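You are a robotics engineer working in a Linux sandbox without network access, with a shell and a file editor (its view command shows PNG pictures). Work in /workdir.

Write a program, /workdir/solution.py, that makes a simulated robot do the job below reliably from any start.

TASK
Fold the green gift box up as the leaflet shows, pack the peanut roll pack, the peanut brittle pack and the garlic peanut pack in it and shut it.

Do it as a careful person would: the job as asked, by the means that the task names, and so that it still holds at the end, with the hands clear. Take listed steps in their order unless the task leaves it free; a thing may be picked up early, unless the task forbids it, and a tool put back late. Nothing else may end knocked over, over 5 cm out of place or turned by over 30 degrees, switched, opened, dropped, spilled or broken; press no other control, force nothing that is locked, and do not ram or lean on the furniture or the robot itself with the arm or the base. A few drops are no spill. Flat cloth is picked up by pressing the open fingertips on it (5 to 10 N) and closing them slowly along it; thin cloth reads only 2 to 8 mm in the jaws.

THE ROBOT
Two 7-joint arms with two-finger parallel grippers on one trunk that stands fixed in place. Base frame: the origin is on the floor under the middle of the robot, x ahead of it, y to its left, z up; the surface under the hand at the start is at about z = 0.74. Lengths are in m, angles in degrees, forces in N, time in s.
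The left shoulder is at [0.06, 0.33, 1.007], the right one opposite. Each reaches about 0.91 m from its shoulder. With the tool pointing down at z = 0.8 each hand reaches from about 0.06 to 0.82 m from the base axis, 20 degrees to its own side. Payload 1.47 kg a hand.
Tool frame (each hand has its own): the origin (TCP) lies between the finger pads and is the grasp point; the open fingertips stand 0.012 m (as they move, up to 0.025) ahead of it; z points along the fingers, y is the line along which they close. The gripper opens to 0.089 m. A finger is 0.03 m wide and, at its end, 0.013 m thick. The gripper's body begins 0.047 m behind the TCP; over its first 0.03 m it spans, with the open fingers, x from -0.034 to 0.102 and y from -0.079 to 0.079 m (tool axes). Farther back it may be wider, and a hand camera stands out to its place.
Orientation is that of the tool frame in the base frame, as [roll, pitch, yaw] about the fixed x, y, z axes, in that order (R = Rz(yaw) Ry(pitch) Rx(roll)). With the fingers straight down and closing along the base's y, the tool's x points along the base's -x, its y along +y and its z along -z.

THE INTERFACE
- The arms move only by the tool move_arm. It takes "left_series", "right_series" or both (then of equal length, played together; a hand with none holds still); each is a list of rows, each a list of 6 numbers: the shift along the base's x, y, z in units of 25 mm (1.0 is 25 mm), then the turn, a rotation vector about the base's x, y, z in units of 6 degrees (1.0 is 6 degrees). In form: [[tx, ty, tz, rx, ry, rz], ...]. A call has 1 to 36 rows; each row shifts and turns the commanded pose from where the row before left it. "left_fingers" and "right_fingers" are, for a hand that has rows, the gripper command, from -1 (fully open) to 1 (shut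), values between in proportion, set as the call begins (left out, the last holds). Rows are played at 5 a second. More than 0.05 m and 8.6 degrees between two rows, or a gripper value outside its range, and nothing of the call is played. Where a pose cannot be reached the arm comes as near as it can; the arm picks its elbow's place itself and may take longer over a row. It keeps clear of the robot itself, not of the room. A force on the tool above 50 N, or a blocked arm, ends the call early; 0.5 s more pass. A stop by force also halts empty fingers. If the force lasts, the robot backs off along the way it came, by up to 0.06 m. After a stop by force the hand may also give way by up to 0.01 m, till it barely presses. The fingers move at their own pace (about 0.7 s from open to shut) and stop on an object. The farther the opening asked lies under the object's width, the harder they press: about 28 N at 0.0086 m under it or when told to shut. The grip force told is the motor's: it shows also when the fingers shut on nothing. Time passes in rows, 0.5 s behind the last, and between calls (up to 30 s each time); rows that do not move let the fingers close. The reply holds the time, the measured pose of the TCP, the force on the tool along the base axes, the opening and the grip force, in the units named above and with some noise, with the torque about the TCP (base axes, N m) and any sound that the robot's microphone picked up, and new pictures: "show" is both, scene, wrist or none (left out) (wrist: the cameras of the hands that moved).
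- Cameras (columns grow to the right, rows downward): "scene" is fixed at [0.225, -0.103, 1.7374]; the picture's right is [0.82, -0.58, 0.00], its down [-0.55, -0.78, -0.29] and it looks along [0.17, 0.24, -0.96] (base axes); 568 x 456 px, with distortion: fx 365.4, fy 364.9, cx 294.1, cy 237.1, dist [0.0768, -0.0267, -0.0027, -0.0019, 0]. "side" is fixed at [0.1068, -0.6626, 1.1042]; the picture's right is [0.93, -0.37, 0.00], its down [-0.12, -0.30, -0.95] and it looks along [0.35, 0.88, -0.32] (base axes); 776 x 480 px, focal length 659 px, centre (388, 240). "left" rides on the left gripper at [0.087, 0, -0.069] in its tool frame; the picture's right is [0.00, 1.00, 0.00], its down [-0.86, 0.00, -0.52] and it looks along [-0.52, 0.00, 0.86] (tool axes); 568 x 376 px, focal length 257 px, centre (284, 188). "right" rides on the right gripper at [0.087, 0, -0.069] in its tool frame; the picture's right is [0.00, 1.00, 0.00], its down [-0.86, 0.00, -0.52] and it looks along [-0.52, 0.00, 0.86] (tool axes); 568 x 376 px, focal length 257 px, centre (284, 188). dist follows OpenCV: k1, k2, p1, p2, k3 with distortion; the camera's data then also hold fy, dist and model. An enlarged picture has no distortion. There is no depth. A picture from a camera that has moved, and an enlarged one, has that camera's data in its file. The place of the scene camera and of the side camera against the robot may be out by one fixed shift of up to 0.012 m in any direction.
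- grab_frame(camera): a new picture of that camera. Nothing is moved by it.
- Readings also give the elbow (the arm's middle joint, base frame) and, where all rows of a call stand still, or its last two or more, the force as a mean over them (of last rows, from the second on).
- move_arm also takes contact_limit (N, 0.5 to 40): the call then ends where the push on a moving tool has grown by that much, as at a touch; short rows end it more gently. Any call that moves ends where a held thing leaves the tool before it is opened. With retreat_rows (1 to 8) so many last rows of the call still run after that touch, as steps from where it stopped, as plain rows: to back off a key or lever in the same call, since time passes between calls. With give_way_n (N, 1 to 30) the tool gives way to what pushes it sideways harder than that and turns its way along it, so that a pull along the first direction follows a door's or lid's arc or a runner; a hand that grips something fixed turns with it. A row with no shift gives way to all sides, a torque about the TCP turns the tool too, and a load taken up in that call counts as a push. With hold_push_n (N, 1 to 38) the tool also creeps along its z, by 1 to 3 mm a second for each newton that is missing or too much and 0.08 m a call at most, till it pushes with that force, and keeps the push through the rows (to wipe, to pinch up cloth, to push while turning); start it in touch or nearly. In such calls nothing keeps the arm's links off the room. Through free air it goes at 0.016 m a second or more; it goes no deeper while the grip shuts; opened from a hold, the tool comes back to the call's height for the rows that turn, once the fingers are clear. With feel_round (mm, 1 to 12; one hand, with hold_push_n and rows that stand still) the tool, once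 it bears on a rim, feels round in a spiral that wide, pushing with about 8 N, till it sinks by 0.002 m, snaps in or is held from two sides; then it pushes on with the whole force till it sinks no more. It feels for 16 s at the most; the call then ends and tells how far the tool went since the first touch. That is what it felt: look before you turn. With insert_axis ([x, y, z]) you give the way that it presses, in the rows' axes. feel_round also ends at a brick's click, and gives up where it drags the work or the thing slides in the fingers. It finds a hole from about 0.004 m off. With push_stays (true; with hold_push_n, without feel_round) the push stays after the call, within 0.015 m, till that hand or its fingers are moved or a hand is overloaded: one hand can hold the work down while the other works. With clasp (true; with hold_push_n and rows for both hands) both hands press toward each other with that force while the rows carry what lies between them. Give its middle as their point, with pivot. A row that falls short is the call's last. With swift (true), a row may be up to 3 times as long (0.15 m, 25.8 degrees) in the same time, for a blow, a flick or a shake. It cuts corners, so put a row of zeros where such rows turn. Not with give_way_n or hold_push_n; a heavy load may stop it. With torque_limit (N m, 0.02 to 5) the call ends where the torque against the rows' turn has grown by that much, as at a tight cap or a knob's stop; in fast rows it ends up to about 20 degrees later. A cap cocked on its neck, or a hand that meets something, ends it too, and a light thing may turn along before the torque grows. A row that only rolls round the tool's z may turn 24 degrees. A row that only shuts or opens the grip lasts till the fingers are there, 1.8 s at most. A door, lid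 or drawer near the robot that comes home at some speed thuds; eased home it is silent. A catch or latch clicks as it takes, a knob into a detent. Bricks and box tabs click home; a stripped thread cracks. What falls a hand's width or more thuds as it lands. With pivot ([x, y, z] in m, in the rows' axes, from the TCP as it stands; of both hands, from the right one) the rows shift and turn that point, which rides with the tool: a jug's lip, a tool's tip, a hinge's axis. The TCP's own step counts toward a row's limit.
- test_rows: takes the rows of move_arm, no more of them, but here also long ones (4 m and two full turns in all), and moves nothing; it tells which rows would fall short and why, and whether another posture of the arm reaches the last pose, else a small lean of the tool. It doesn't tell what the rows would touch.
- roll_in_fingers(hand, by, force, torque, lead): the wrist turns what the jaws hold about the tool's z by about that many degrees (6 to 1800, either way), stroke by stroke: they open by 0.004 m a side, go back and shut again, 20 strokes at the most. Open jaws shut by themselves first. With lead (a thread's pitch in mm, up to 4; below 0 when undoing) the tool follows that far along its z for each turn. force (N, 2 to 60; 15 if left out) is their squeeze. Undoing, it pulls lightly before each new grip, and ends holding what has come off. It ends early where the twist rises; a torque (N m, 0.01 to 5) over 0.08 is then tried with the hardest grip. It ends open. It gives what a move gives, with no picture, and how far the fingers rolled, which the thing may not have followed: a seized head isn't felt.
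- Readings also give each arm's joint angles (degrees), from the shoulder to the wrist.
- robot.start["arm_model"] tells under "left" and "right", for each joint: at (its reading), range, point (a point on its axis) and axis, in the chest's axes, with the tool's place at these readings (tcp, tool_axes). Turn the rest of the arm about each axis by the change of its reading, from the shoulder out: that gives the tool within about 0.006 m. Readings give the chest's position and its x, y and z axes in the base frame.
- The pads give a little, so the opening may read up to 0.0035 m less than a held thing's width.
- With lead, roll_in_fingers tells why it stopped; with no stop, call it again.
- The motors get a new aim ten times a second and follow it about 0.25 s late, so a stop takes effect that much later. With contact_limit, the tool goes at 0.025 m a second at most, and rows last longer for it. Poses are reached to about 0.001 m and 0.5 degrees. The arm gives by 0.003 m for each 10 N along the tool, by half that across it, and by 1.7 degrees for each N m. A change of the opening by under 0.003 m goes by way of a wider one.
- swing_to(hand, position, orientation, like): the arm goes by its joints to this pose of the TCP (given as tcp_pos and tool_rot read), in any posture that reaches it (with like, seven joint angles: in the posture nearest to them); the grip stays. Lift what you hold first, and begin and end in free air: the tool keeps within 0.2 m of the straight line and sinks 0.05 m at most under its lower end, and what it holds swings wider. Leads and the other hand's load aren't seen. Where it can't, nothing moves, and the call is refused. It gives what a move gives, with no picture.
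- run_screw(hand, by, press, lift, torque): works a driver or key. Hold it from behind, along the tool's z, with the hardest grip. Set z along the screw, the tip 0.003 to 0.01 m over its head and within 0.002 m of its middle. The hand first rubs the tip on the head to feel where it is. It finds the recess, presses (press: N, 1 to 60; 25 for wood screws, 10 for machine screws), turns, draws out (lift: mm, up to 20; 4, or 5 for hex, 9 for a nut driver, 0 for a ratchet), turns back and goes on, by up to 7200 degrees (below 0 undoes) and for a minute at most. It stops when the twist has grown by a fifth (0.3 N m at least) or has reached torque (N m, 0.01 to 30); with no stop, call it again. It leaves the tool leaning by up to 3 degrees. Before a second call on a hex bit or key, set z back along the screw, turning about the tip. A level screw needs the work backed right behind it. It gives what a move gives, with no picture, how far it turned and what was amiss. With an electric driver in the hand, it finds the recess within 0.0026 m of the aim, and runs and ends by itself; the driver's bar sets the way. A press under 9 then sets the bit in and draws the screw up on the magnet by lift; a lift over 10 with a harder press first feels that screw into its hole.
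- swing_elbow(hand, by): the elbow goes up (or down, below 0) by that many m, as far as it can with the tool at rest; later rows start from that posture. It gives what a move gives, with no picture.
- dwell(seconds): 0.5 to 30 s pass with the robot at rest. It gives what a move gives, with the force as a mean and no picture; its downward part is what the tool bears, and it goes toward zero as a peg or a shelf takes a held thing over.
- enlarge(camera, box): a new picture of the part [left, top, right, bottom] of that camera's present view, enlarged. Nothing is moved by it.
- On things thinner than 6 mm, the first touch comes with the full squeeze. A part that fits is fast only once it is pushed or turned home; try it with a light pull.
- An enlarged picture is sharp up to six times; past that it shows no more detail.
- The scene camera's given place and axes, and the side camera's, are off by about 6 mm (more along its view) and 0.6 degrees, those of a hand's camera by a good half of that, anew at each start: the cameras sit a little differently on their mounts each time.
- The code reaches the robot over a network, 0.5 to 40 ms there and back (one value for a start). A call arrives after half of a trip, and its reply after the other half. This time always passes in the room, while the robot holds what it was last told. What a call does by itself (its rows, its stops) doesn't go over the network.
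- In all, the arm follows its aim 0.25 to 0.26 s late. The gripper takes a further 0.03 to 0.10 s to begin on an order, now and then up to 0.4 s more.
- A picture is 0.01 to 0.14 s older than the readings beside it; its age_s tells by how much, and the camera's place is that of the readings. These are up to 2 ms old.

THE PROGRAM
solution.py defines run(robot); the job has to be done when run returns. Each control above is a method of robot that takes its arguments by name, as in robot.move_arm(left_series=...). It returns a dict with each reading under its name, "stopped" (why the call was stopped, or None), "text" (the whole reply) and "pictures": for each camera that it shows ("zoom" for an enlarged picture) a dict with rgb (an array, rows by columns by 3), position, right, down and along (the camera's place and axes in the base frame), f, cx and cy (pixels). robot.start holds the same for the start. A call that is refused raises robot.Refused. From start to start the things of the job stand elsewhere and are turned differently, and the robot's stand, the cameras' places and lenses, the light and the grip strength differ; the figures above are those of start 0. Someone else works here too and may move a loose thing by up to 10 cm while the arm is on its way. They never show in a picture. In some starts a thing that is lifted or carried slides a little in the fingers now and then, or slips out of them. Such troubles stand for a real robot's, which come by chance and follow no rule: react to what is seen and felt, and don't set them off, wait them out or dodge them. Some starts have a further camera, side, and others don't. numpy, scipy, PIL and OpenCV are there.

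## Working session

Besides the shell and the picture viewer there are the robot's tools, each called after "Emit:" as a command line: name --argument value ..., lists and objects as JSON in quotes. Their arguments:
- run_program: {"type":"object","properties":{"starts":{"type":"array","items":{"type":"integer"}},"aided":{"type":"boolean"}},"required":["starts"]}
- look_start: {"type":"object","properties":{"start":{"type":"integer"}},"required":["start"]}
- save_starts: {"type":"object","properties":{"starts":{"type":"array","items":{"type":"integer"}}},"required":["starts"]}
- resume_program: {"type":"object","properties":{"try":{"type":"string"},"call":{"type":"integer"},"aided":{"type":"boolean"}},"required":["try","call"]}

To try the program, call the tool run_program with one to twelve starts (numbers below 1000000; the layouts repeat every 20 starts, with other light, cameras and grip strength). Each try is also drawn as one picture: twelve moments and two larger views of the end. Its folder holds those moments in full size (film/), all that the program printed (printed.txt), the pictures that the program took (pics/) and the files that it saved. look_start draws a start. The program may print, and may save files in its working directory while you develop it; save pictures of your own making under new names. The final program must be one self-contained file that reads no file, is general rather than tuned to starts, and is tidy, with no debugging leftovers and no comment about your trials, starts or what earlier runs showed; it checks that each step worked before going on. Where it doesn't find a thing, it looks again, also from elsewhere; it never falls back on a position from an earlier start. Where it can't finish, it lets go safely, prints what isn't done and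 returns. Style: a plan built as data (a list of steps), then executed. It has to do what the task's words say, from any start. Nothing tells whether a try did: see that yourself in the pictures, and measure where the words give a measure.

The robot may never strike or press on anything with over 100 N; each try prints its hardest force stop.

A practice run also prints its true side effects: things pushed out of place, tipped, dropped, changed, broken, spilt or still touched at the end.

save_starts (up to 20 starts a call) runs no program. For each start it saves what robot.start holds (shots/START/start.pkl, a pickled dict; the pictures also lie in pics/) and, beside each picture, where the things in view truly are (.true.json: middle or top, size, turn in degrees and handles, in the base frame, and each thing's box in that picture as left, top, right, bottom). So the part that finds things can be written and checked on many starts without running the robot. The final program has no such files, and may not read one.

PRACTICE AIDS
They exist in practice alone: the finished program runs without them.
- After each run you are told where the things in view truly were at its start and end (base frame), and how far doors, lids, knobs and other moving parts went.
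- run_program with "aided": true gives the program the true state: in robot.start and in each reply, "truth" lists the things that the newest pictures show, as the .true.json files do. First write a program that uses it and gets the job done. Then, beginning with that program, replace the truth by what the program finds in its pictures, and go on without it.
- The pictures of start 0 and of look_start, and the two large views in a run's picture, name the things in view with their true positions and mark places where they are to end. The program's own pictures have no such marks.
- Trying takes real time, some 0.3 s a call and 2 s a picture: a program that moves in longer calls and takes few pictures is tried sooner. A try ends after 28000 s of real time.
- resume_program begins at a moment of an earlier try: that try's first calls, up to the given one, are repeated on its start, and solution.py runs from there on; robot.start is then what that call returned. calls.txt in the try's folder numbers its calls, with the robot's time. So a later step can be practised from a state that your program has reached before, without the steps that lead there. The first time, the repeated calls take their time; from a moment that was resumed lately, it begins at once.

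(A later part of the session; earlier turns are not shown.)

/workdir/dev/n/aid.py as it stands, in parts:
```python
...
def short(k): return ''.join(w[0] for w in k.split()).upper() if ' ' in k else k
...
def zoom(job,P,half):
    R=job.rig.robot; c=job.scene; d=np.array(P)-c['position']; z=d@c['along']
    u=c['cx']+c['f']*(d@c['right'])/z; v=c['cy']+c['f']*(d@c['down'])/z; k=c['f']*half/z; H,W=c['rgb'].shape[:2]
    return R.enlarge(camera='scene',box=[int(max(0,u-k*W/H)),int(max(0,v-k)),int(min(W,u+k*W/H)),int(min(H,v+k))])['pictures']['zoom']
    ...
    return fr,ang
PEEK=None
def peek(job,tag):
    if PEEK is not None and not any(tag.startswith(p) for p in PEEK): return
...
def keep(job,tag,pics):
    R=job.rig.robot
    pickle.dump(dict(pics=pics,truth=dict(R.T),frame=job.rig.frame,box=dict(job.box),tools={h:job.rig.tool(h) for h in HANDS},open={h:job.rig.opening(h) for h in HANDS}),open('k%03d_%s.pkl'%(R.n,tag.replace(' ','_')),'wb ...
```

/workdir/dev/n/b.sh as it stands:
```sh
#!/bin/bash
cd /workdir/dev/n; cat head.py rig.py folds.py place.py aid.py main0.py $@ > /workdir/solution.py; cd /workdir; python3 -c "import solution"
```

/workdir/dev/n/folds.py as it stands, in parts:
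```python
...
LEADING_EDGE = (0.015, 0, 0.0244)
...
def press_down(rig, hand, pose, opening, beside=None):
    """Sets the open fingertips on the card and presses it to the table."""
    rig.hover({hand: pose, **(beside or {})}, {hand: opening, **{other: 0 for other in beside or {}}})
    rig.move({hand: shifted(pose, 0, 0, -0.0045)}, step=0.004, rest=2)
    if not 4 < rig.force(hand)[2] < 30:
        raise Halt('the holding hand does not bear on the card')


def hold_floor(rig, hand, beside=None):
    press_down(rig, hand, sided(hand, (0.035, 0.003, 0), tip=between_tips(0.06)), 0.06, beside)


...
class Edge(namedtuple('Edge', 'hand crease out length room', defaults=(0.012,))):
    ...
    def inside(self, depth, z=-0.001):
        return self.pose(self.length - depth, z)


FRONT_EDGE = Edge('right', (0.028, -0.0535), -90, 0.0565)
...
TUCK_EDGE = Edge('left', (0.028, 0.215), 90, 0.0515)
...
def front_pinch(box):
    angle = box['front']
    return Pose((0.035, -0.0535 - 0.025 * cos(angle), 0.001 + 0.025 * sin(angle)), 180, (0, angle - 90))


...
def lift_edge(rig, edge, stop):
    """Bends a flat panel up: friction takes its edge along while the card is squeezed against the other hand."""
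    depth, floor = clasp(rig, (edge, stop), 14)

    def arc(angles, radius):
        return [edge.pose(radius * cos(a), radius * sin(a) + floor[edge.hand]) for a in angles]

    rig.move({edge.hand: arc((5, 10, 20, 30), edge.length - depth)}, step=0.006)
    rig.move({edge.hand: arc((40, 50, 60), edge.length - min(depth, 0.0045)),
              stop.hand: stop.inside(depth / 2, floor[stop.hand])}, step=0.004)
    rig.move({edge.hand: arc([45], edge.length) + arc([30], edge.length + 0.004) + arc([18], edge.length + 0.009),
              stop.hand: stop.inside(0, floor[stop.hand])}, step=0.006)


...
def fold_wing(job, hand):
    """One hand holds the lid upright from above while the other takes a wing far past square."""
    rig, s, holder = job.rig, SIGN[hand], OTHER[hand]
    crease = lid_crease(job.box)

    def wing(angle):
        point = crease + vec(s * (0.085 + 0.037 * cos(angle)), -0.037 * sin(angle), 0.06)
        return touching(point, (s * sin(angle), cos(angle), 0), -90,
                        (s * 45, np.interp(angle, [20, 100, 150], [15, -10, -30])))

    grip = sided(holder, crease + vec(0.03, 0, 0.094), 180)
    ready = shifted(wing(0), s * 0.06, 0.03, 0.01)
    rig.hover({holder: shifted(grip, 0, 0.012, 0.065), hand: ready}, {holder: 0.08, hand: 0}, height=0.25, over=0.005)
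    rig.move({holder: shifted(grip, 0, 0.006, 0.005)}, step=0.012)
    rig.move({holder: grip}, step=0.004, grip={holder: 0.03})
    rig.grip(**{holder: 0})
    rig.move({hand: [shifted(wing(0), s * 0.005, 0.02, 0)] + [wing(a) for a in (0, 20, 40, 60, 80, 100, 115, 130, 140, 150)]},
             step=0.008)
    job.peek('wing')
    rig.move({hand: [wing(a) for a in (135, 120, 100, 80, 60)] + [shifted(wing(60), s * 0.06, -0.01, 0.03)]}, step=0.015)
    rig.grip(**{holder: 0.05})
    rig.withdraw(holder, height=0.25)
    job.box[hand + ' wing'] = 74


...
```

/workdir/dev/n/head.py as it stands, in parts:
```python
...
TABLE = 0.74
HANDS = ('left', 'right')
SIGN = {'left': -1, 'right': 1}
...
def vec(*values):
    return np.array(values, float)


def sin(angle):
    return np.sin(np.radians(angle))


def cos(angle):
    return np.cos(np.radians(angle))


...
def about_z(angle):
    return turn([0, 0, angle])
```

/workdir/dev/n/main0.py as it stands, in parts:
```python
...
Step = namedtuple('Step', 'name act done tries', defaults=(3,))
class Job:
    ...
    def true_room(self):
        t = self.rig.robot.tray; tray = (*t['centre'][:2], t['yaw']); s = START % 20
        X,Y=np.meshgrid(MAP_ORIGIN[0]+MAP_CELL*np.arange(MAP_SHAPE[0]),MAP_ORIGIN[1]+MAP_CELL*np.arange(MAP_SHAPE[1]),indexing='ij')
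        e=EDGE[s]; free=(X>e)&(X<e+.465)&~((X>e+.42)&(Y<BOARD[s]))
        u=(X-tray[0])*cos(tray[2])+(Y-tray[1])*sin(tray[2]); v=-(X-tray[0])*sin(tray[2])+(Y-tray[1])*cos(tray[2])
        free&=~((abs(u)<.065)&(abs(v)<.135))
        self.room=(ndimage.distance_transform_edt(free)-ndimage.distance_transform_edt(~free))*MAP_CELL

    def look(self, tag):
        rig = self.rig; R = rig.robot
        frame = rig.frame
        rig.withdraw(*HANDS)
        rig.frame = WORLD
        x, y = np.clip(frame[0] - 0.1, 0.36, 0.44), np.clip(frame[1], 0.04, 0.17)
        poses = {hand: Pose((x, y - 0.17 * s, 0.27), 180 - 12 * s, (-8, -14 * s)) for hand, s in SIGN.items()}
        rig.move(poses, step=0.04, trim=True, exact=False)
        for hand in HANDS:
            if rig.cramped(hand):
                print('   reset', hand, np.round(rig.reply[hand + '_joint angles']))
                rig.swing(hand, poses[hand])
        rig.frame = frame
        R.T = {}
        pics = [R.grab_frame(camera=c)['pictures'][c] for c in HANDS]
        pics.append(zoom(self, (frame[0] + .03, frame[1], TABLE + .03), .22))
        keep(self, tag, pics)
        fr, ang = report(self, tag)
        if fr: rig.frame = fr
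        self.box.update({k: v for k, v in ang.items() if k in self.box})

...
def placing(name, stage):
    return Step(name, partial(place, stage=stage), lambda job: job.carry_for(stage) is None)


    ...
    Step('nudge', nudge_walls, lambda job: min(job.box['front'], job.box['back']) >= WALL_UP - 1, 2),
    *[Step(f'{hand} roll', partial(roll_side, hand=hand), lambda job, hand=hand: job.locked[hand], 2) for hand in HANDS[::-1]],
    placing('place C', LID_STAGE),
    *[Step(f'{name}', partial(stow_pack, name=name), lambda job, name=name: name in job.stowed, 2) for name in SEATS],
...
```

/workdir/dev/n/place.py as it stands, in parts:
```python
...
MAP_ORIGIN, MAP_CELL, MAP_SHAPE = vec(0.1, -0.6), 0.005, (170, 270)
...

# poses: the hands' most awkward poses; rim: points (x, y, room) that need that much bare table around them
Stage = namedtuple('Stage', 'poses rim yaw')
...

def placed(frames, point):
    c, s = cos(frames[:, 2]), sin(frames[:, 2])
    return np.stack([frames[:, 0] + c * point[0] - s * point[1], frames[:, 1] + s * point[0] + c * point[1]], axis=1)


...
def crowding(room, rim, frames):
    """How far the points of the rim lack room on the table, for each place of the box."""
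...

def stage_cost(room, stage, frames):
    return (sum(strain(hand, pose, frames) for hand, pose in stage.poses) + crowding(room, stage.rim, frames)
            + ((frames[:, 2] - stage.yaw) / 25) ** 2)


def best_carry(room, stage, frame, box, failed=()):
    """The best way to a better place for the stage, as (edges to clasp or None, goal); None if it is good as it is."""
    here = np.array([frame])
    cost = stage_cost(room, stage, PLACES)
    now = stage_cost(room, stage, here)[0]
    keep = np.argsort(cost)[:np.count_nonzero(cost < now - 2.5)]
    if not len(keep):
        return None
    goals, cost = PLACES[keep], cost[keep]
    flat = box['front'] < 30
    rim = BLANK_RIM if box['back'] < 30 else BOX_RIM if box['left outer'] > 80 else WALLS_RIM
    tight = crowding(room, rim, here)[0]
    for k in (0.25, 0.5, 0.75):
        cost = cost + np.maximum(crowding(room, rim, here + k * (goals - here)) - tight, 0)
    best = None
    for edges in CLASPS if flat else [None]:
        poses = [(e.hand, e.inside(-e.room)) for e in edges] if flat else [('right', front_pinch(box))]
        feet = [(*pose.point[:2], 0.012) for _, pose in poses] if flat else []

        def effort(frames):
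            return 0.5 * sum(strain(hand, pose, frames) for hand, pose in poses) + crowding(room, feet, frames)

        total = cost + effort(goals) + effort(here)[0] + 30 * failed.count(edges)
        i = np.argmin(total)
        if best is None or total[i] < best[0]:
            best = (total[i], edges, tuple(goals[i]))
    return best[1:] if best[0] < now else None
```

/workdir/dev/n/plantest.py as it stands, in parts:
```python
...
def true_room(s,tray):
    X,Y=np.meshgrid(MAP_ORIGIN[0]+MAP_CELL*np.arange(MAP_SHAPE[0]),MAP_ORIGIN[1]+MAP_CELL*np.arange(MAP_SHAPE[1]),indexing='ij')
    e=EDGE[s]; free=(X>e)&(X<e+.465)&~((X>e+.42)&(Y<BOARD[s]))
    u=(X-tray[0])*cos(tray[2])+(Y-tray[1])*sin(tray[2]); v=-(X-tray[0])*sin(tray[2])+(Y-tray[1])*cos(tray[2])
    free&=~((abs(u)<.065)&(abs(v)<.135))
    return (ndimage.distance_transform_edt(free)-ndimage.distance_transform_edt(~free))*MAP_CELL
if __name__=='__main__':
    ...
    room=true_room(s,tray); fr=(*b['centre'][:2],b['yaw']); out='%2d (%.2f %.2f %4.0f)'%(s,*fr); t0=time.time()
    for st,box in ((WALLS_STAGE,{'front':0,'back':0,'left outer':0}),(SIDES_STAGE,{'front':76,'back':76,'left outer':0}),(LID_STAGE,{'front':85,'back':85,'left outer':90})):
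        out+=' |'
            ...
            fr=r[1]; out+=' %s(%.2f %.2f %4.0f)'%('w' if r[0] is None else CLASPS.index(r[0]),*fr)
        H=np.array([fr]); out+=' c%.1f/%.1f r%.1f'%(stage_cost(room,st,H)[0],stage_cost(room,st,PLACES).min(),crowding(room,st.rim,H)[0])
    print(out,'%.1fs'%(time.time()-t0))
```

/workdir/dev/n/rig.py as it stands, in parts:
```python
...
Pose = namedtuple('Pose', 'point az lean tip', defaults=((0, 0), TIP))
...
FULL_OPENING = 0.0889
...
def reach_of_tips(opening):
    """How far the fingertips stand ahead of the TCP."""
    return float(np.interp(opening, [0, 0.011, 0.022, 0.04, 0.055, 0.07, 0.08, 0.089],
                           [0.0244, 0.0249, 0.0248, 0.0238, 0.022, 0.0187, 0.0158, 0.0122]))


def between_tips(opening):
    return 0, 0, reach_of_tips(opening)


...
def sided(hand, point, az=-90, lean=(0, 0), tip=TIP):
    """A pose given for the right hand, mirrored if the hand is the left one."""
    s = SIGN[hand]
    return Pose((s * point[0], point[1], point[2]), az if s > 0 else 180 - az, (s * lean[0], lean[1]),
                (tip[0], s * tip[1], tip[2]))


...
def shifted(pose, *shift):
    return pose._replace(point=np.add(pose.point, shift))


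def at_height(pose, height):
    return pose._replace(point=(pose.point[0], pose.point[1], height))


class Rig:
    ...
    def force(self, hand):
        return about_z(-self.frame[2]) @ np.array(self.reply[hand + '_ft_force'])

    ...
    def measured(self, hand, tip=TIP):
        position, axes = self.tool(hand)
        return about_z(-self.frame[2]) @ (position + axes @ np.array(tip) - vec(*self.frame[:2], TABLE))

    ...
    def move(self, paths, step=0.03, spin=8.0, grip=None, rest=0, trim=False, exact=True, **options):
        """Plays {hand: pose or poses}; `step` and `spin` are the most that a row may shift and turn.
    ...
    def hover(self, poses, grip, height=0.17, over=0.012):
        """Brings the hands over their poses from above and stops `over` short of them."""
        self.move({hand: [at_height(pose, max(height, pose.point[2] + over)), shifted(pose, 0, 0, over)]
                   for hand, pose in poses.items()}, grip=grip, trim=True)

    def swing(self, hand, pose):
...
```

Emit:
run_program --starts '[5,9,19]' --aided true

```text
start 5: the program ran to its end; ended at 305 s after 143 calls; force stops 0; side effects: none; picture: runs/044_start5/film.png
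truly, at the start (base frame, m): green gift box middle [0.468, 0.118, 0.741], turned -73.0 degrees; peanut roll pack middle [0.457, -0.369, 0.754], turned -22.0 degrees; green gift box inside top [0.472, 0.119, 0.742], turned -73.0 degrees; peanut brittle pack middle [0.491, -0.294, 0.754], turned -25.0 degrees; garlic peanut pack middle [0.524, -0.219, 0.754], turned -28.0 degrees; green gift box front wall middle [0.39, 0.095, 0.741], turned to 0.0 degrees (shut 90.0, open 0.0); green gift box left outer wall middle [0.433, 0.235, 0.741], turned to -0.0 degrees (shut 90.0, open 0.0); green gift box back wall middle [0.547, 0.141, 0.741], turned to -0.0 degrees (shut 90.0, open 0.0); green gift box left front ear middle [0.358, 0.205, 0.741], turned to -0.0 degrees (shut 90.0, open 0.0); green gift box left wall top middle [0.424, 0.265, 0.741], turned to 0.0 degrees (shut 90.0, open 0.0); green gift box left back ear middle [0.512, 0.251, 0.741], turned to 0.0 degrees (shut 90.0, open 0.0); green gift box right outer wall middle [0.503, 0.001, 0.741], turned to -0.0 degrees (shut 90.0, open 0.0); green gift box right front ear middle [0.423, -0.014, 0.741], turned to -0.0 degrees (shut 90.0, open 0.0); green gift box left inner wall middle [0.416, 0.294, 0.741], turned to 0.0 degrees (shut 90.0, open 0.0); snack tray middle [0.491, -0.294, 0.746], turned -24.0 degrees; green gift box right back ear middle [0.577, 0.031, 0.741], turned to 0.0 degrees (shut 90.0, open 0.0)
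truly, at the end (base frame, m): green gift box middle [0.499, 0.084, 0.741], turned -89.0 degrees; peanut roll pack middle [0.457, -0.369, 0.754], turned -22.0 degrees; green gift box inside top [0.503, 0.084, 0.742], turned -89.0 degrees; peanut brittle pack middle [0.491, -0.294, 0.754], turned -25.0 degrees; garlic peanut pack middle [0.524, -0.219, 0.754], turned -28.0 degrees; green gift box left front ear middle [0.454, 0.184, 0.774], turned to 65.6 degrees (shut 90.0, open 0.0); green gift box right front ear middle [0.438, -0.031, 0.766], turned to -1.0 degrees (shut 90.0, open 0.0); green gift box left inner wall middle [0.494, 0.267, 0.741], turned to -0.0 degrees (shut 90.0, open 0.0); green gift box left wall top middle [0.495, 0.237, 0.741], turned to 0.1 degrees (shut 90.0, open 0.0); green gift box right inner wall middle [0.503, -0.099, 0.741], turned to 0.0 degrees (shut 90.0, open 0.0); green gift box right wall top middle [0.502, -0.068, 0.741], turned to -0.0 degrees (shut 90.0, open 0.0); green gift box left outer wall middle [0.496, 0.206, 0.741], turned to 0.0 degrees (shut 90.0, open 0.0); green gift box right outer wall middle [0.501, -0.038, 0.741], turned to 0.0 degrees (shut 90.0, open 0.0); green gift box front wall middle [0.435, 0.083, 0.767], turned to 69.7 degrees (shut 90.0, open 0.0); green gift box left back ear middle [0.576, 0.2, 0.741], turned to 0.0 degrees (shut 90.0, open 0.0); green gift box right back ear middle [0.582, -0.028, 0.741], turned to 0.0 degrees (shut 90.0, open 0.0)
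truly, parts that move: green gift box front wall turns from 90 (shut) to 0 (open) degrees: 0 at the start, -0.1 to 149.1 on the way, 69.7 at the end; green gift box left outer wall turns from 90 (shut) to 0 (open) degrees: -0 at the start, -0 to 0.2 on the way, 0 at the end; green gift box back wall turns from 90 (shut) to 0 (open) degrees: -0 at the start, -0.1 to 7.3 on the way, 0 at the end; green gift box left front ear turns from 90 (shut) to 0 (open) degrees: -0 at the start, -9.8 to 132.8 on the way, 65.6 at the end; green gift box left wall top turns from 90 (shut) to 0 (open) degrees: 0 at the start, 0 to 0.2 on the way, 0.1 at the end; green gift box left back ear turns from 90 (shut) to 0 (open) degrees: 0 at the start, -0.2 to 0 on the way, 0 at the end; green gift box right outer wall turns from 90 (shut) to 0 (open) degrees: -0 at the start, -0 to 0.1 on the way, 0 at the end; green gift box right front ear turns from 90 (shut) to 0 (open) degrees: -0 at the start, -9.8 to -0 on the way, -1 at the end
   carry 2 [  0.45   0.09 -60.  ]
 > 23 place A  | off 1.7 -0.3 yaw -0.1 | F [ 0 -1  0] [0 0 0]
 > 38 front front=76 | off -0.1 -0.6 yaw 0.4 | F [0 0 0] [ 0 -1  1]
 > 56 tuck up front=76 | off -0.4 10.9 yaw 0.3 | F [0 0 1] [0 0 0]
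   !! 67 stopped in row 4 (right hand): the held thing left the tool; the commanded pose is now the measured one
   reset left [  -7.  -44.    6.  145.   19.   72. -176.]
 > 74 swing front=76 | off -0.2 0.1 yaw -0.1 | F [ 0  0 -1] [0 0 0]
   !! 82 stopped in row 4 (right hand): the held thing left the tool; the commanded pose is now the measured one
   reset left [  -8.  -44.    7.  145.   20.   72. -176.]
 > 89 back front=76 | off 0.6 -0.6 yaw -0.1 | F [-1  0  0] [1 0 0]
   carry None [  0.53   0.09 -85.  ]
 > 100 place B front=76 | off 0.1 0.1 yaw -0.0 z 6 tilt 7 | F [0 0 0] [0 0 0]
   !! 109 stopped in row 4 (right hand): the held thing left the tool; the commanded pose is now the measured one
 > 116 left ears front=70 LFE=66 | off 2.9 -31.6 yaw -3.7 | F [-1  0  0] [1 0 0]
   !! 122 stopped in row 4 (right hand): the held thing left the tool; the commanded pose is now the measured one
 > 129 left ears front=70 LFE=66 | off 0.3 -0.0 yaw -0.0 | F [0 0 1] [-1 -1  0]
   !! 135 stopped in row 4 (right hand): the held thing left the tool; the commanded pose is now the measured one
   reset right [ -22.  -35.   43.  132.   37.   67. -163.]
 > 143 left ears front=70 LFE=66 | off -0.3 0.0 yaw 0.0 | F [ 0  0 -1] [1 0 0]
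GIVE UP left ears 143

start 9: the program ran to its end; ended at 71 s after 42 calls; force stops 0; side effects: none; picture: runs/044_start9/film.png
truly, at the start (base frame, m): green gift box middle [0.54, 0.117, 0.741], turned -52.0 degrees; peanut roll pack middle [0.665, -0.211, 0.754], turned -173.0 degrees; green gift box inside top [0.543, 0.12, 0.742], turned -52.0 degrees; peanut brittle pack middle [0.672, -0.293, 0.754], turned -176.0 degrees; garlic peanut pack middle [0.678, -0.374, 0.754], turned -179.0 degrees; green gift box front wall middle [0.476, 0.067, 0.741], turned to 0.0 degrees (shut 90.0, open 0.0); green gift box left front ear middle [0.406, 0.157, 0.741], turned to -0.0 degrees (shut 90.0, open 0.0); green gift box left outer wall middle [0.464, 0.213, 0.741], turned to -0.0 degrees (shut 90.0, open 0.0); green gift box right front ear middle [0.548, -0.022, 0.741], turned to -0.0 degrees (shut 90.0, open 0.0); green gift box left wall top middle [0.445, 0.237, 0.741], turned to 0.0 degrees (shut 90.0, open 0.0); green gift box back wall middle [0.604, 0.168, 0.741], turned to -0.0 degrees (shut 90.0, open 0.0); green gift box right outer wall middle [0.615, 0.022, 0.741], turned to -0.0 degrees (shut 90.0, open 0.0); green gift box left inner wall middle [0.426, 0.261, 0.741], turned to 0.0 degrees (shut 90.0, open 0.0); green gift box left back ear middle [0.532, 0.257, 0.741], turned to 0.0 degrees (shut 90.0, open 0.0); green gift box right wall top middle [0.635, -0.002, 0.741], turned to 0.0 degrees (shut 90.0, open 0.0); green gift box right back ear middle [0.674, 0.078, 0.741], turned to 0.0 degrees (shut 90.0, open 0.0)
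truly, at the end (base frame, m): green gift box middle [0.511, 0.169, 0.741], turned -60.0 degrees; peanut roll pack middle [0.665, -0.211, 0.754], turned -173.0 degrees; green gift box inside top [0.514, 0.171, 0.742], turned -60.0 degrees; peanut brittle pack middle [0.672, -0.293, 0.754], turned -176.0 degrees; garlic peanut pack middle [0.678, -0.374, 0.754], turned -179.0 degrees; green gift box left inner wall middle [0.42, 0.328, 0.741], turned to -0.0 degrees (shut 90.0, open 0.0); green gift box left wall top middle [0.435, 0.301, 0.741], turned to -0.0 degrees (shut 90.0, open 0.0); green gift box left outer wall middle [0.45, 0.275, 0.741], turned to 0.0 degrees (shut 90.0, open 0.0); green gift box right front ear middle [0.498, 0.03, 0.741], turned to 0.5 degrees (shut 90.0, open 0.0); green gift box left front ear middle [0.384, 0.228, 0.741], turned to 0.0 degrees (shut 90.0, open 0.0); green gift box left back ear middle [0.524, 0.308, 0.741], turned to 0.0 degrees (shut 90.0, open 0.0); green gift box front wall middle [0.44, 0.128, 0.741], turned to -0.0 degrees (shut 90.0, open 0.0); green gift box right outer wall middle [0.572, 0.063, 0.741], turned to 0.0 degrees (shut 90.0, open 0.0); green gift box right wall top middle [0.587, 0.037, 0.741], turned to 0.0 degrees (shut 90.0, open 0.0); green gift box left lid wing middle [0.6, 0.343, 0.741], turned to 0.0 degrees (shut 90.0, open 0.0); green gift box right inner wall middle [0.602, 0.01, 0.741], turned to -0.0 degrees (shut 90.0, open 0.0)
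truly, parts that move: green gift box front wall turns from 90 (shut) to 0 (open) degrees: 0 at the start, 0 to 0 on the way, -0 at the end; green gift box left front ear turns from 90 (shut) to 0 (open) degrees: -0 at the start, -0 to -0 on the way, 0 at the end; green gift box left outer wall turns from 90 (shut) to 0 (open) degrees: -0 at the start, -0 to -0 on the way, 0 at the end; green gift box right front ear turns from 90 (shut) to 0 (open) degrees: -0 at the start, -0 to 0.8 on the way, 0.5 at the end; green gift box left wall top turns from 90 (shut) to 0 (open) degrees: 0 at the start, 0 to 0 on the way, -0 at the end; green gift box back wall turns from 90 (shut) to 0 (open) degrees: -0 at the start, -0 to -0 on the way, -0 at the end; green gift box right outer wall turns from 90 (shut) to 0 (open) degrees: -0 at the start, -0 to -0 on the way, 0 at the end; green gift box left inner wall turns from 90 (shut) to 0 (open) degrees: 0 at the start, 0 to 0 on the way, -0 at the end
   carry 3 [  0.51   0.17 -60.  ]
 > 21 place A  | off 1.4 0.4 yaw 0.2 | F [0 0 0] [ 0 -1  0]
   !! 22 left hand out of reach, approached as far as the arm can: row 20 (row 20: the arm is stretched; short by 0.011 m and 1.0 degrees)
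  HALT front a pose is out of reach [ 23. 285. 175.] [  28. -137.  170.] [-0. -0. -0.] [ 1. -0. -1.] [  -4.   69.   50.   20.  -47.   96. -139.] [-95. -20. 139. 102.  14.  65.   9.]
 > 23 halt  | off 0.0 0.0 yaw 0.0 | F [0 0 0] [ 1  0 -1]
 > 28 front  | off 0.0 0.0 yaw 0.0 | F [ 0 -1  1] [-1  0  0]
   !! 29 left hand out of reach, approached as far as the arm can: row 20 (row 20: the arm is stretched; short by 0.011 m and 1.0 degrees)
  HALT front a pose is out of reach [ 20. 285. 175.] [  28. -137.  170.] [-0. -1.  0.] [-0.  2. -0.] [  -4.   66.   40.   23.  -37.   94. -141.] [-95. -20. 139. 102.  15.  66.   9.]
 > 30 halt  | off 0.0 0.0 yaw 0.0 | F [ 0 -1  0] [0 2 0]
 > 35 front  | off 0.0 0.0 yaw 0.0 | F [0 0 1] [-1  0  0]
   !! 36 left hand out of reach, approached as far as the arm can: row 20 (row 20: the arm is stretched; short by 0.012 m and 1.0 degrees)
  HALT front a pose is out of reach [ 20. 285. 174.] [  27. -137.  169.] [-1. -1.  0.] [ 0. -0. -0.] [  -3.   66.   33.   23.  -30.   93. -141.] [-96. -19. 140. 103.  14.  65.  10.]
 > 37 halt  | off 0.0 0.0 yaw 0.0 | F [-1 -1  0] [0 0 0]
 > 42 front  | off 0.0 0.0 yaw 0.0 | F [0 0 0] [0 0 0]
GIVE UP front 42

start 19: the program ran to its end; ended at 235 s after 121 calls; force stops 0; side effects: none; picture: runs/044_start19/film.png
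truly, at the start (base frame, m): green gift box middle [0.452, 0.217, 0.741], turned -35.0 degrees; peanut roll pack middle [0.449, -0.182, 0.754], turned -17.0 degrees; green gift box inside top [0.454, 0.22, 0.742], turned -35.0 degrees; peanut brittle pack middle [0.476, -0.105, 0.754], turned -20.0 degrees; garlic peanut pack middle [0.502, -0.027, 0.754], turned -23.0 degrees; green gift box back wall middle [0.499, 0.284, 0.741], turned to -0.0 degrees (shut 90.0, open 0.0); green gift box lid middle [0.545, 0.351, 0.741], turned to -0.0 degrees (shut 90.0, open 0.0); green gift box left back ear middle [0.404, 0.348, 0.741], turned to 0.0 degrees (shut 90.0, open 0.0); green gift box left lid wing middle [0.458, 0.412, 0.741], turned to 0.0 degrees (shut 90.0, open 0.0); green gift box left outer wall middle [0.352, 0.286, 0.741], turned to -0.0 degrees (shut 90.0, open 0.0); green gift box tuck flap middle [0.589, 0.415, 0.741], turned to -0.0 degrees (shut 90.0, open 0.0); green gift box right back ear middle [0.592, 0.218, 0.741], turned to 0.0 degrees (shut 90.0, open 0.0); snack tray middle [0.476, -0.105, 0.746], turned -19.0 degrees; green gift box right lid wing middle [0.633, 0.292, 0.741], turned to 0.0 degrees (shut 90.0, open 0.0); green gift box left wall top middle [0.326, 0.303, 0.741], turned to 0.0 degrees (shut 90.0, open 0.0); green gift box left inner wall middle [0.301, 0.321, 0.741], turned to 0.0 degrees (shut 90.0, open 0.0)
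truly, at the end (base frame, m): green gift box middle [0.49, 0.259, 0.741], turned -80.0 degrees; peanut roll pack middle [0.449, -0.182, 0.754], turned -17.0 degrees; green gift box inside top [0.494, 0.26, 0.742], turned -80.0 degrees; peanut brittle pack middle [0.476, -0.105, 0.754], turned -20.0 degrees; garlic peanut pack middle [0.502, -0.027, 0.754], turned -23.0 degrees; green gift box tuck flap middle [0.597, 0.278, 0.92], turned to 6.6 degrees (shut 90.0, open 0.0); green gift box left lid wing middle [0.559, 0.379, 0.846], turned to 0.1 degrees (shut 90.0, open 0.0); green gift box left front ear middle [0.41, 0.361, 0.767], turned to -0.9 degrees (shut 90.0, open 0.0); green gift box lid middle [0.576, 0.274, 0.845], turned to 0.9 degrees (shut 90.0, open 0.0); green gift box front wall middle [0.43, 0.249, 0.768], turned to 74.1 degrees (shut 90.0, open 0.0); green gift box right front ear middle [0.449, 0.136, 0.767], turned to -0.9 degrees (shut 90.0, open 0.0); green gift box left outer wall middle [0.469, 0.379, 0.741], turned to 0.0 degrees (shut 90.0, open 0.0); green gift box left back ear middle [0.532, 0.382, 0.766], turned to -0.5 degrees (shut 90.0, open 0.0); green gift box left wall top middle [0.464, 0.41, 0.741], turned to 0.1 degrees (shut 90.0, open 0.0); green gift box left inner wall middle [0.459, 0.439, 0.741], turned to 0.1 degrees (shut 90.0, open 0.0); snack tray middle [0.476, -0.105, 0.746], turned -19.0 degrees
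truly, parts that move: green gift box back wall turns from 90 (shut) to 0 (open) degrees: -0 at the start, -0.1 to 149.3 on the way, 71.3 at the end; green gift box lid turns from 90 (shut) to 0 (open) degrees: -0 at the start, -0 to 7.9 on the way, 0.9 at the end; green gift box left back ear turns from 90 (shut) to 0 (open) degrees: 0 at the start, -11.1 to 0.1 on the way, -0.5 at the end; green gift box left lid wing turns from 90 (shut) to 0 (open) degrees: 0 at the start, 0 to 0.2 on the way, 0.1 at the end; green gift box left outer wall turns from 90 (shut) to 0 (open) degrees: -0 at the start, -0 to 0.4 on the way, 0 at the end; green gift box tuck flap turns from 90 (shut) to 0 (open) degrees: -0 at the start, -30 to 126.9 on the way, 6.6 at the end; green gift box right back ear turns from 90 (shut) to 0 (open) degrees: 0 at the start, -11 to 0.1 on the way, -0.5 at the end; green gift box right lid wing turns from 90 (shut) to 0 (open) degrees: 0 at the start, 0 to 0.1 on the way, 0.1 at the end
   carry 0 [  0.45   0.21 -45.  ]
   reset left [-141.   56.  143.  143.  -20.   76. -152.]
 > 22 place A  | off -0.0 1.4 yaw 0.0 | F [1 0 0] [0 1 0]
 > 39 front front=75 | off -2.3 0.8 yaw -0.1 | F [ 0  0 -1] [-1  0  0]
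 > 56 tuck up front=75 | off 0.2 9.8 yaw 0.1 | F [0 0 1] [0 0 0]
   reset left [   5.  -43.  -15.  144.    5.   72. -176.]
   reset right [ -10.  -30.   47.  129.   33.   61. -146.]
 > 74 swing back=63 front=74 tuck=7 | off -0.0 1.0 yaw -0.2 | F [0 1 1] [0 0 1]
   !! 82 stopped in row 4 (right hand): the held thing left the tool; the commanded pose is now the measured one
 > 88 back back=75 front=74 tuck=7 | off -0.9 -2.0 yaw 0.7 | F [0 1 0] [ 0 -1  0]
   carry None [  0.49   0.26 -80.  ]
   reset right [  -8.  -22.   44.  126.   26.   58. -144.]
 > 100 place B front=74 tuck=7 | off 0.9 -0.3 yaw -0.2 | F [0 0 1] [0 1 1]
   !! 101 right hand out of reach, approached as far as the arm can: row 10 (row 10: the arm is stretched; short by 0.005 m and 0.0 degrees)
  HALT left ears a pose is out of reach [-220.   -2.  170.] [ 39.   0. 169.] [0. 1. 1.] [ 2. -0.  0.] [-107.   90.  108.  119.  -54.   93. -153.] [  43.   70.   58.   21.  -54.   98. -129.]
 > 102 halt back=71 front=74 tuck=7 | off 0.1 0.2 yaw -0.0 | F [0 1 1] [2 0 0]
 > 107 left ears front=74 tuck=7 | off 0.0 0.0 yaw 0.0 | F [0 0 0] [0 1 1]
   !! 108 right hand out of reach, approached as far as the arm can: row 10 (row 10: the arm is stretched; short by 0.008 m and 1.0 degrees)
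  HALT left ears a pose is out of reach [-219.    1.  169.] [ 42.  -1. 172.] [ 0. -1.  0.] [-0.  0.  0.] [-107.   90.  108.  118.  -53.   92. -153.] [  42.   69.   58.   22.  -53.   98. -128.]
 > 109 halt back=71 front=74 tuck=7 | off 0.1 0.1 yaw -0.1 | F [ 0 -1  0] [0 0 0]
 > 114 left ears front=74 tuck=7 | off 0.0 0.0 yaw 0.0 | F [0 0 0] [1 0 0]
   !! 115 right hand out of reach, approached as far as the arm can: row 9 (row 9: the arm is stretched; short by 0.008 m and 1.0 degrees)
  HALT left ears a pose is out of reach [-220.   -1.  170.] [ 42.   2. 171.] [ 1. -0.  0.] [-0.  1.  0.] [-107.   89.  108.  119.  -53.   92. -153.] [  41.   68.   56.   23.  -51.   97. -129.]
 > 116 halt back=71 front=74 tuck=7 | off 0.1 0.2 yaw -0.0 | F [1 0 0] [0 1 0]
 > 121 left ears front=74 tuck=7 | off 0.0 0.0 yaw 0.0 | F [-1  1  0] [0 1 0]
GIVE UP left ears 121
```

```bash
cd /workdir; cat > dev/kv.py <<'E'
import sys,pickle,numpy as np
from PIL import Image,ImageDraw
# kv.py out cols width file[:idx,...]...
out,cols,w=sys.argv[1],int(sys.argv[2]),int(sys.argv[3]); ims=[]
for a in sys.argv[4:]:
    f,_,ix=a.partition(':')
    if f.endswith('pkl'):
        P=pickle.load(open(f,'rb'))['pics']; L=[Image.fromarray(P[int(i)]['rgb']) for i in (ix.split(',') if ix else range(len(P)))]
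    else: L=[Image.open(f).convert('RGB')]
    for i in L:
        i=i.resize((w,int(i.size[1]*w/i.size[0]))); d=ImageDraw.Draw(i); t=f.split('/')[-2].split('_')[-1][5:]+' '+f.split('/')[-1][:-4]; d.rectangle([0,0,6*len(t)+4,12],fill='black'); d.text((2,0),t,fill='yellow'); ims.append(i)
rows=[ims[k:k+cols] for k in range(0,len(ims),cols)]; H=[max(i.size[1] for i in r) for r in rows]
W=Image.new('RGB',(w*cols,sum(H)))
for j,r in enumerate(rows):
    for k,i in enumerate(r): W.paste(i,(k*w,sum(H[:j])))
W.save(out)
E
python3 dev/kv.py v/m.png 3 480 runs/044_start5/k056*.pkl runs/044_start19/k056*.pkl runs/044_start19/k100*.pkl
```

```text
(no output)
```

View /workdir/v/m.png

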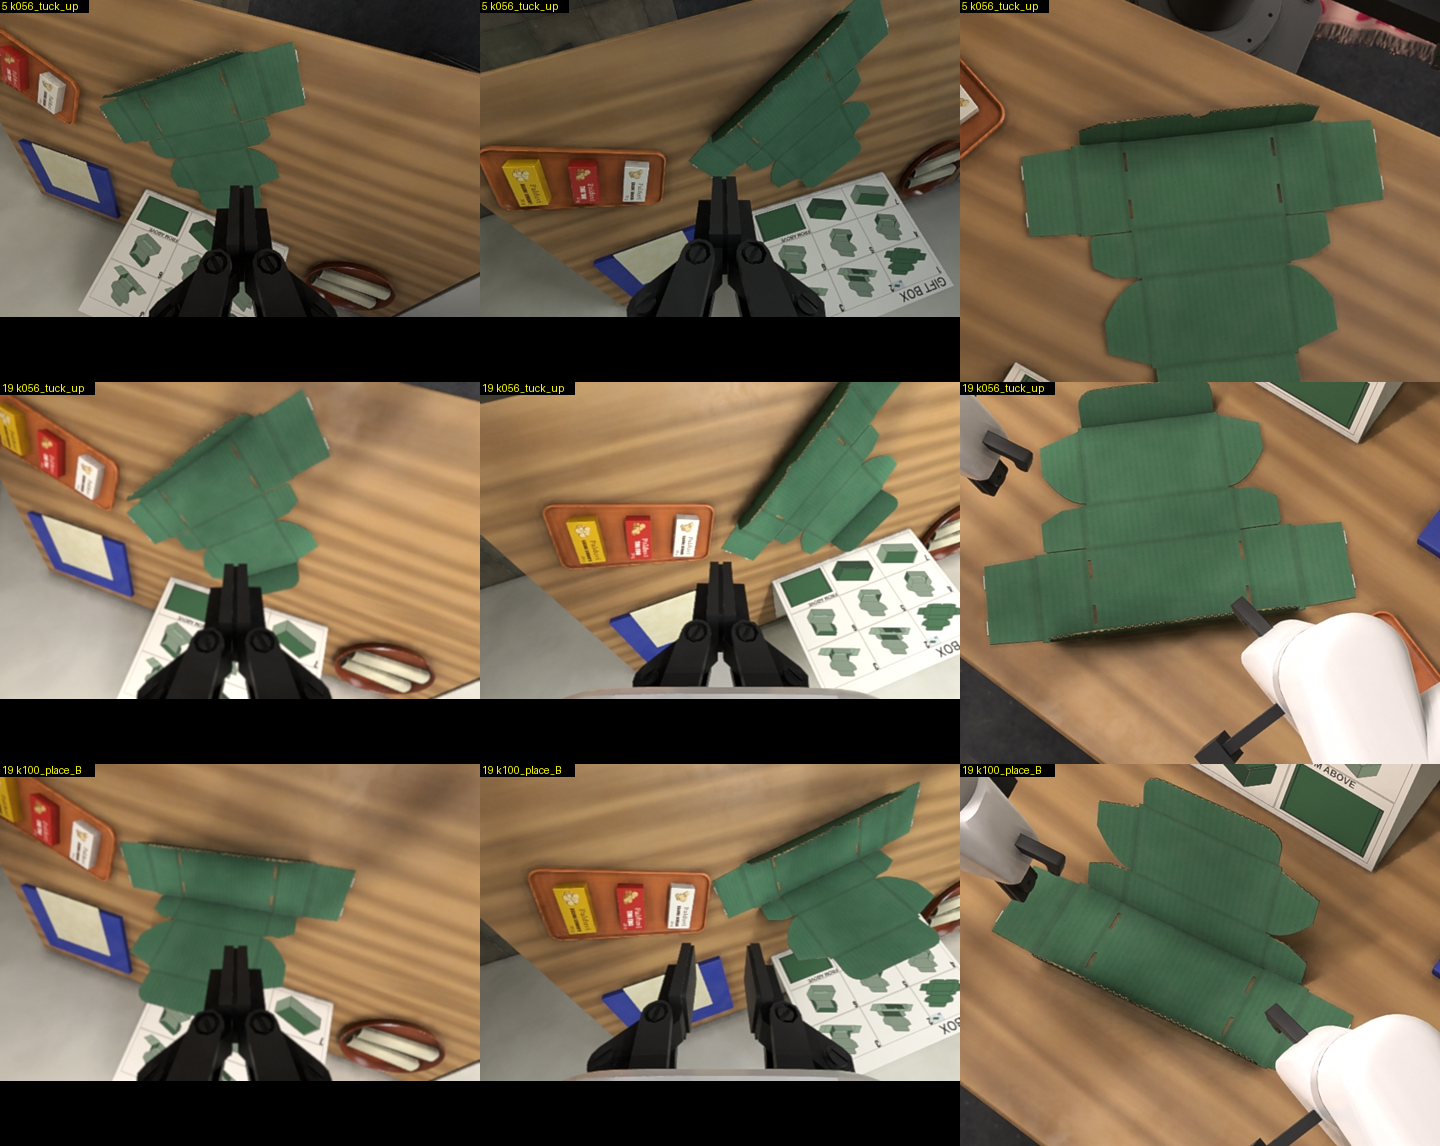

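```bash
cd /workdir/dev/n; python3 - <<'E'
def sub(f,*pairs):
    s=open(f).read()
    for a,b in pairs:
        assert s.count(a)==1,(f,a,s.count(a))
        s=s.replace(a,b)
    open(f,'w').write(s)
open('/workdir/dev/n/ed.py','w').write('''def sub(f,*pairs):
    f='/workdir/dev/n/'+f; s=open(f).read()
    for a,b in pairs:
        assert s.count(a)==1,(f,a,s.count(a))
        s=s.replace(a,b)
    open(f,'w').write(s)
def between(f,a,b,new):
    f='/workdir/dev/n/'+f; s=open(f).read(); assert s.count(a)==1,(a,s.count(a)); i=s.index(a); j=s.index(b,i+1) if b else len(s)
    open(f,'w').write(s[:i]+new+s[j:])
''')
sub('rig.py',("""        self.move({hand: [at_height(pose, max(height, pose.point[2] + over)), shifted(pose, 0, 0, over)]
                   for hand, pose in poses.items()}, grip=grip, trim=True)
""","""        self.move({hand: at_height(pose, max(height, pose.point[2] + over)) for hand, pose in poses.items()},
                  step=0.04, grip=grip, exact=False)
        self.move({hand: shifted(pose, 0, 0, over) for hand, pose in poses.items()}, trim=True)
"""))
sub('folds.py',("""def hold_floor(rig, hand, beside=None):
    press_down(rig, hand, sided(hand, (0.035, 0.003, 0), tip=between_tips(0.06)), 0.06, beside)
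""","""def on_floor(hand):
    return sided(hand, (0.042, 0.002, 0), 180, (20, 0), (-0.015, 0, reach_of_tips(0.05)))


def hold_floor(rig, hand, beside=None):
    press_down(rig, hand, on_floor(hand), 0.05, beside)
"""),
("""    return Pose((0.035, -0.0535 - 0.025 * cos(angle), 0.001 + 0.025 * sin(angle)), 180, (0, angle - 90))
""","""    return Pose((0.04, -0.0535 - 0.026 * cos(angle), 0.001 + 0.026 * sin(angle)), 180 + np.radians(90 - angle) * 10,
                (20, angle - 90))
"""),
("""    rig.move({edge.hand: arc((5, 10, 20, 30), edge.length - depth)}, step=0.006)
""","""    SAY(rig, 'clasp', edge.hand, depth, floor)
    rig.move({edge.hand: arc((5, 10, 20, 30), edge.length - depth)}, step=0.006)
    SAY(rig, 'arc30', edge.hand)
"""),
("""              stop.hand: stop.inside(depth / 2, floor[stop.hand])}, step=0.004)
""","""              stop.hand: stop.inside(depth / 2, floor[stop.hand])}, step=0.004)
    SAY(rig, 'arc60', edge.hand)
"""),
("grip = sided(holder, crease + vec(0.03, 0, 0.094), 180)","grip = sided(holder, crease + vec(0.03, 0, 0.088), 180, (20, 0))"))
sub('aid.py',("PEEK=None\n","""def SAY(rig,tag,hand,*more):
    R=rig.robot; R.T={}; p=R.grab_frame(camera=hand)['pictures'][hand]; cv2.imwrite('p%03d_%s.jpg'%(R.n,tag),p['rgb'][...,::-1])
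    print('  .',R.n,tag,' '.join('%s=%.0f'%(short(k),t['now']) for k,t in sorted(R.T.items()) if abs(t.get('now',0))>1.5),'| F',*(np.round(rig.force(h),1) for h in HANDS),*(np.round(rig.measured(h,LEADING_EDGE)*1000,1) for h in HANDS),*more)
PEEK=None
"""))
import ed
ed.between('place.py',"# poses: the hands'","def placed(",'''# poses: the hands' most awkward poses; rim, feet: points (x, y, room) of the card and of the fingers on the
# table, with the room that each of them needs
Stage = namedtuple('Stage', 'poses rim feet yaw')
Room = namedtuple('Room', 'card feet')


def both(*arguments):
    return [(hand, sided(hand, *arguments)) for hand in HANDS]


def rim_of(right_half, room=0.012):
    return [(s * x, y, room) for x, y in right_half for s in (-1, 1)]


SIDES_RIM = rim_of([(0.211, -0.049), (0.211, 0), (0.211, 0.049), (0.155, -0.054), (0.155, 0.054)])
BLANK_RIM = SIDES_RIM + rim_of([(0.03, -0.11), (0.1, -0.11), (0.14, -0.093), (0.14, 0.093), (0.135, 0.155),
                                (0.135, 0.192), (0.075, 0.26), (0.025, 0.2665)])
WALLS_RIM = SIDES_RIM + rim_of([(0.03, -0.06), (0.14, -0.065), (0.14, 0.065), (0.135, 0.1), (0.04, 0.11)])
BOX_RIM = rim_of([(0.03, -0.055), (0.094, -0.055), (0.094, 0), (0.094, 0.055), (0.03, 0.055)])
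HALF_RIM = BOX_RIM + [point for point in SIDES_RIM if point[0] < 0]
ROLL_POSE = ((0.091, 0.028, 0.02), -90, (0, -40))
WALLS_STAGE = Stage(
    [('right', FRONT_EDGE.inside(-0.012)), ('right', FRONT_EDGE.pose(-0.04, 0.02)), ('left', TUCK_EDGE.inside(-0.012)),
     ('right', Pose((0.19, 0, 0), 0, (15, 0))), ('left', Pose((-0.045, -0.07, 0.11), 0, (0, -25))),
     ('left', Pose((-0.04, 0.03, 0.03), 90, (-12, 0)))],
    BLANK_RIM, [(0.028, -0.137, 0.025), (0.028, 0.293, 0.04)] + rim_of([(0.09, -0.05)], 0.02), -55)
SIDES_STAGE = Stage(
    both((0.238, 0, 0), 180) + both((0.19, 0.09, 0.02), -90, (45, 15)) + [(hand, on_floor(hand)) for hand in HANDS]
    + [('right', Pose(*ROLL_POSE)), ('left', Pose((-0.098, 0, 0.055), 180))],
    WALLS_RIM, rim_of([(0.238, 0)], 0.025) + rim_of([(0.15, 0.1), (0.05, 0.12), (0.15, -0.09)], 0.02), -90)
ROLL_STAGE = Stage(
    [('left', sided('left', *ROLL_POSE)), ('right', Pose((0.091, -0.012, 0.06), -90, (0, -12))),
     ('left', Pose((-0.19, 0, 0.05), -90, (-25, -8)))],
    HALF_RIM, rim_of([(0.094, -0.055), (0.094, 0.055), (0, -0.06)], 0.03) + rim_of([(0.14, 0.13), (0.05, 0.13)], 0.02), -90)
LID_STAGE = Stage(
    both((0.03, 0.06, 0.15), 180, (20, 0)) + both((0.15, 0.09, 0.12), -90, (45, 15)) + both((0.04, -0.04, 0.07), -90, (20, -12))
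    + [('right', Pose((-0.05, 0, 0.01), -90, (0, -15))), ('right', Pose((0.01, 0.04, 0.17), 180, (0, -70)))],
    BOX_RIM, ROLL_STAGE.feet, -85)


''')
sub('place.py',("crowding(room, stage.rim, frames)\n            +","crowding(room.card, stage.rim, frames)\n            + crowding(room.feet, stage.feet, frames) +"),
("else WALLS_RIM\n","else HALF_RIM if box['right outer'] > 80 else WALLS_RIM\n"),
("tight = crowding(room,","tight = crowding(room.card,"),("np.maximum(crowding(room,","np.maximum(crowding(room.card,"),("crowding(room, feet,","crowding(room.feet, feet,"),
("def stage_cost(",'''def room_in(free):
    """Distances to the nearest thing or edge; the card, unlike a finger, may stick out over the table's near edge."""
    x = MAP_ORIGIN[0] + MAP_CELL * np.arange(MAP_SHAPE[0])
    edge = x[np.argmax(free[:, 100:190].mean(axis=1) > 0.5)]
    brink = (x > max(edge - 0.07, 0.215)) & (x < edge + 0.015)
    return Room(*[MAP_CELL * (ndimage.distance_transform_edt(cells) - ndimage.distance_transform_edt(~cells))
                  for cells in (free | brink[:, None], free)])


def stage_cost('''))
sub('main0.py',("self.room=(ndimage.distance_transform_edt(free)-ndimage.distance_transform_edt(~free))*MAP_CELL","self.room=room_in(free)"),
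("""        x, y = np.clip(frame[0] - 0.1, 0.36, 0.44), np.clip(frame[1], 0.04, 0.17)
        poses = {hand: Pose((x, y - 0.17 * s, 0.27), 180 - 12 * s, (-8, -14 * s)) for hand, s in SIGN.items()}
        rig.move(poses, step=0.04, trim=True, exact=False)
""","""        x, y = np.clip(frame[0] - 0.04, 0.43, 0.48), np.clip(frame[1], 0.0, 0.2)
        poses = {hand: Pose((x, y - 0.14 * s, 0.3), 180 + 25 * s, (-5, -8 * s)) for hand, s in SIGN.items()}
        rig.move(poses, step=0.04, trim=True, exact=False, grip=dict.fromkeys(HANDS, FULL_OPENING))
"""),
("""    *[Step(f'{hand} roll', partial(roll_side, hand=hand), lambda job, hand=hand: job.locked[hand], 2) for hand in HANDS[::-1]],
""","""    Step('right roll', partial(roll_side, hand='right'), lambda job: job.locked['right'], 2),
    placing('place B2', ROLL_STAGE),
    Step('left roll', partial(roll_side, hand='left'), lambda job: job.locked['left'], 2),
"""),
("        keep(self, tag, pics)\n","        for c in ('side',) * ('side' in R.start['pictures']): R.grab_frame(camera=c)\n        if 'tuck' not in R.T: zoom(self, vec(*frame[:2], TABLE) + about_z(frame[2]) @ (vec(0, .24, .01) if self.box['back'] < 30 else vec(0, .09, .17)), .1)\n        keep(self, tag, pics)\n"))
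sub('plantest.py',("return (ndimage.distance_transform_edt(free)-ndimage.distance_transform_edt(~free))*MAP_CELL","return room_in(free)"),
("(SIDES_STAGE,{'front':76,'back':76,'left outer':0}),","(SIDES_STAGE,{'front':76,'back':76,'left outer':0,'right outer':0}),(ROLL_STAGE,{'front':85,'back':85,'left outer':45,'right outer':90}),"),
("crowding(room,st.rim,H)[0]","crowding(room.card,st.rim,H)[0]+crowding(room.feet,st.feet,H)[0]"),("c%.1f/%.1f r%.1f","c%.0f/%.0f r%.0f"))
E
./b.sh; cd /workdir; python3 dev/n/plantest.py 2>&1 | cut -c1-220 | sed 's/0\.\([0-9]\)/.\1/g; s/  */ /g'
```

```text
 0 (.47 .22 19) | 0(.45 .17 -45) c2/2 r0 | w(.55 .12 -85) c10/10 r1 | w(.54 .13 -75) c1/1 r0 | w(.52 .08 -85) c11/11 r3 2.5s
 1 (.33 .21 -109) | 2(.40 .12 -45) c4/3 r0 | w(.51 .12 -80) c8/8 r0 | w(.49 .09 -80) c3/3 r0 | w(.48 .08 -75) c9/9 r0 2.7s
 2 (.41 .30 -94) | 2(.41 .21 -50) c22/4 r1 | w(.45 .26 -75) c44/44 r4 | w(.53 .14 -75) c3/3 r1 | w(.55 .14 -85) c22/21 r0 3.1s
 3 (.40 .20 -76) | 2(.41 .12 -35) c5/4 r0 | w(.50 .04 -85) c4/4 r0 | w(.48 .02 -85) c1/1 r0 | c3/3 r0 2.7s
 4 (.46 .09 -110) | 2(.45 .09 -55) c0/0 r0 | w(.50 .06 -85) c5/5 r0 | c1/0 r0 | w(.53 .00 -90) c1/1 r0 2.4s
 5 (.47 .12 -73) | 2(.45 .09 -55) c0/0 r0 | w(.48 .10 -80) c6/6 r0 | w(.55 -.02 -90) c0/0 r0 | c2/1 r0 2.3s
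 6 (.43 .17 -49) | 0(.44 .11 -50) c0/0 r0 | w(.54 .06 -85) c6/6 r0 | c0/0 r0 | c4/1 r0 2.0s
 7 (.41 .18 -23) | 0(.42 .15 -35) c4/4 r0 | w(.44 .19 -75) w(.47 .19 -75) c15/14 r0 | w(.46 .06 -90) c6/6 r1 | w(.45 .06 -80) c19/19 r5 3.3s
 8 (.56 .14 -26) | 0(.47 .12 -50) c0/0 r0 | w(.50 .01 -90) c4/4 r0 | c0/0 r0 | c2/1 r0 2.5s
 9 (.54 .12 -52) | 1(.50 .12 -55) c2/0 r0 | w(.53 .02 -90) c4/4 r0 | c0/0 r0 | c2/1 r0 2.1s
10 (.40 .12 -27) | 0(.42 .13 -40) c2/2 r0 | w(.52 .06 -85) c5/5 r0 | w(.50 .01 -85) c0/0 r0 | c2/2 r0 2.6s
11 (.38 .04 -56) | 0(.43 .12 -45) c1/1 r0 | w(.50 .05 -85) c5/5 r0 | c1/0 r0 | w(.53 .00 -90) c1/1 r0 2.9s
12 (.44 .21 27) | 0(.44 .12 -35) c3/2 r0 | w(.51 .19 -80) c14/13 r0 | w(.50 .09 -80) c2/2 r0 | c10/8 r0 3.0s
13 (.38 -.01 -121) | 2(.39 .11 -50) c4/2 r0 | w(.49 .04 -85) c5/5 r0 | c1/0 r0 | w(.52 .00 -90) c1/1 r0 1.9s
14 (.39 .30 -46) | 0(.45 .16 -40) c2/2 r0 | w(.50 .21 -80) c19/19 r1 | w(.52 .12 -75) c2/2 r0 | w(.52 .12 -80) c17/17 r2 2.4s
15 (.42 .14 -35) | 0(.43 .12 -45) c1/1 r0 | w(.50 .03 -85) c4/4 r0 | c0/0 r0 | c2/1 r0 2.0s
16 (.37 .06 -79) | 2(.44 .10 -50) c1/0 r0 | w(.50 .04 -85) c4/4 r0 | c0/0 r0 | c3/1 r0 2.4s
17 (.36 .29 -78) | 1(.44 .26 -50) 0(.45 .23 -45) c10/10 r0 | w(.51 .31 -85) w(.53 .27 -85) c48/48 r8 | w(.53 .19 -70) c4/4 r0 | w(.55 .17 -85) c40/40 r4 3.7s
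18 (.44 .18 -114) | 2(.46 .15 -55) c1/0 r0 | w(.50 .18 -80) c13/13 r0 | w(.56 .07 -80) c0/0 r0 | w(.54 .06 -85) c4/4 r0 3.2s
19 (.45 .22 -35) | 0(.45 .20 -40) c6/6 r0 | w(.52 .27 -85) c39/39 r3 | w(.53 .17 -70) c3/3 r0 | w(.51 .17 -80) c40/40 r0 3.1s
```

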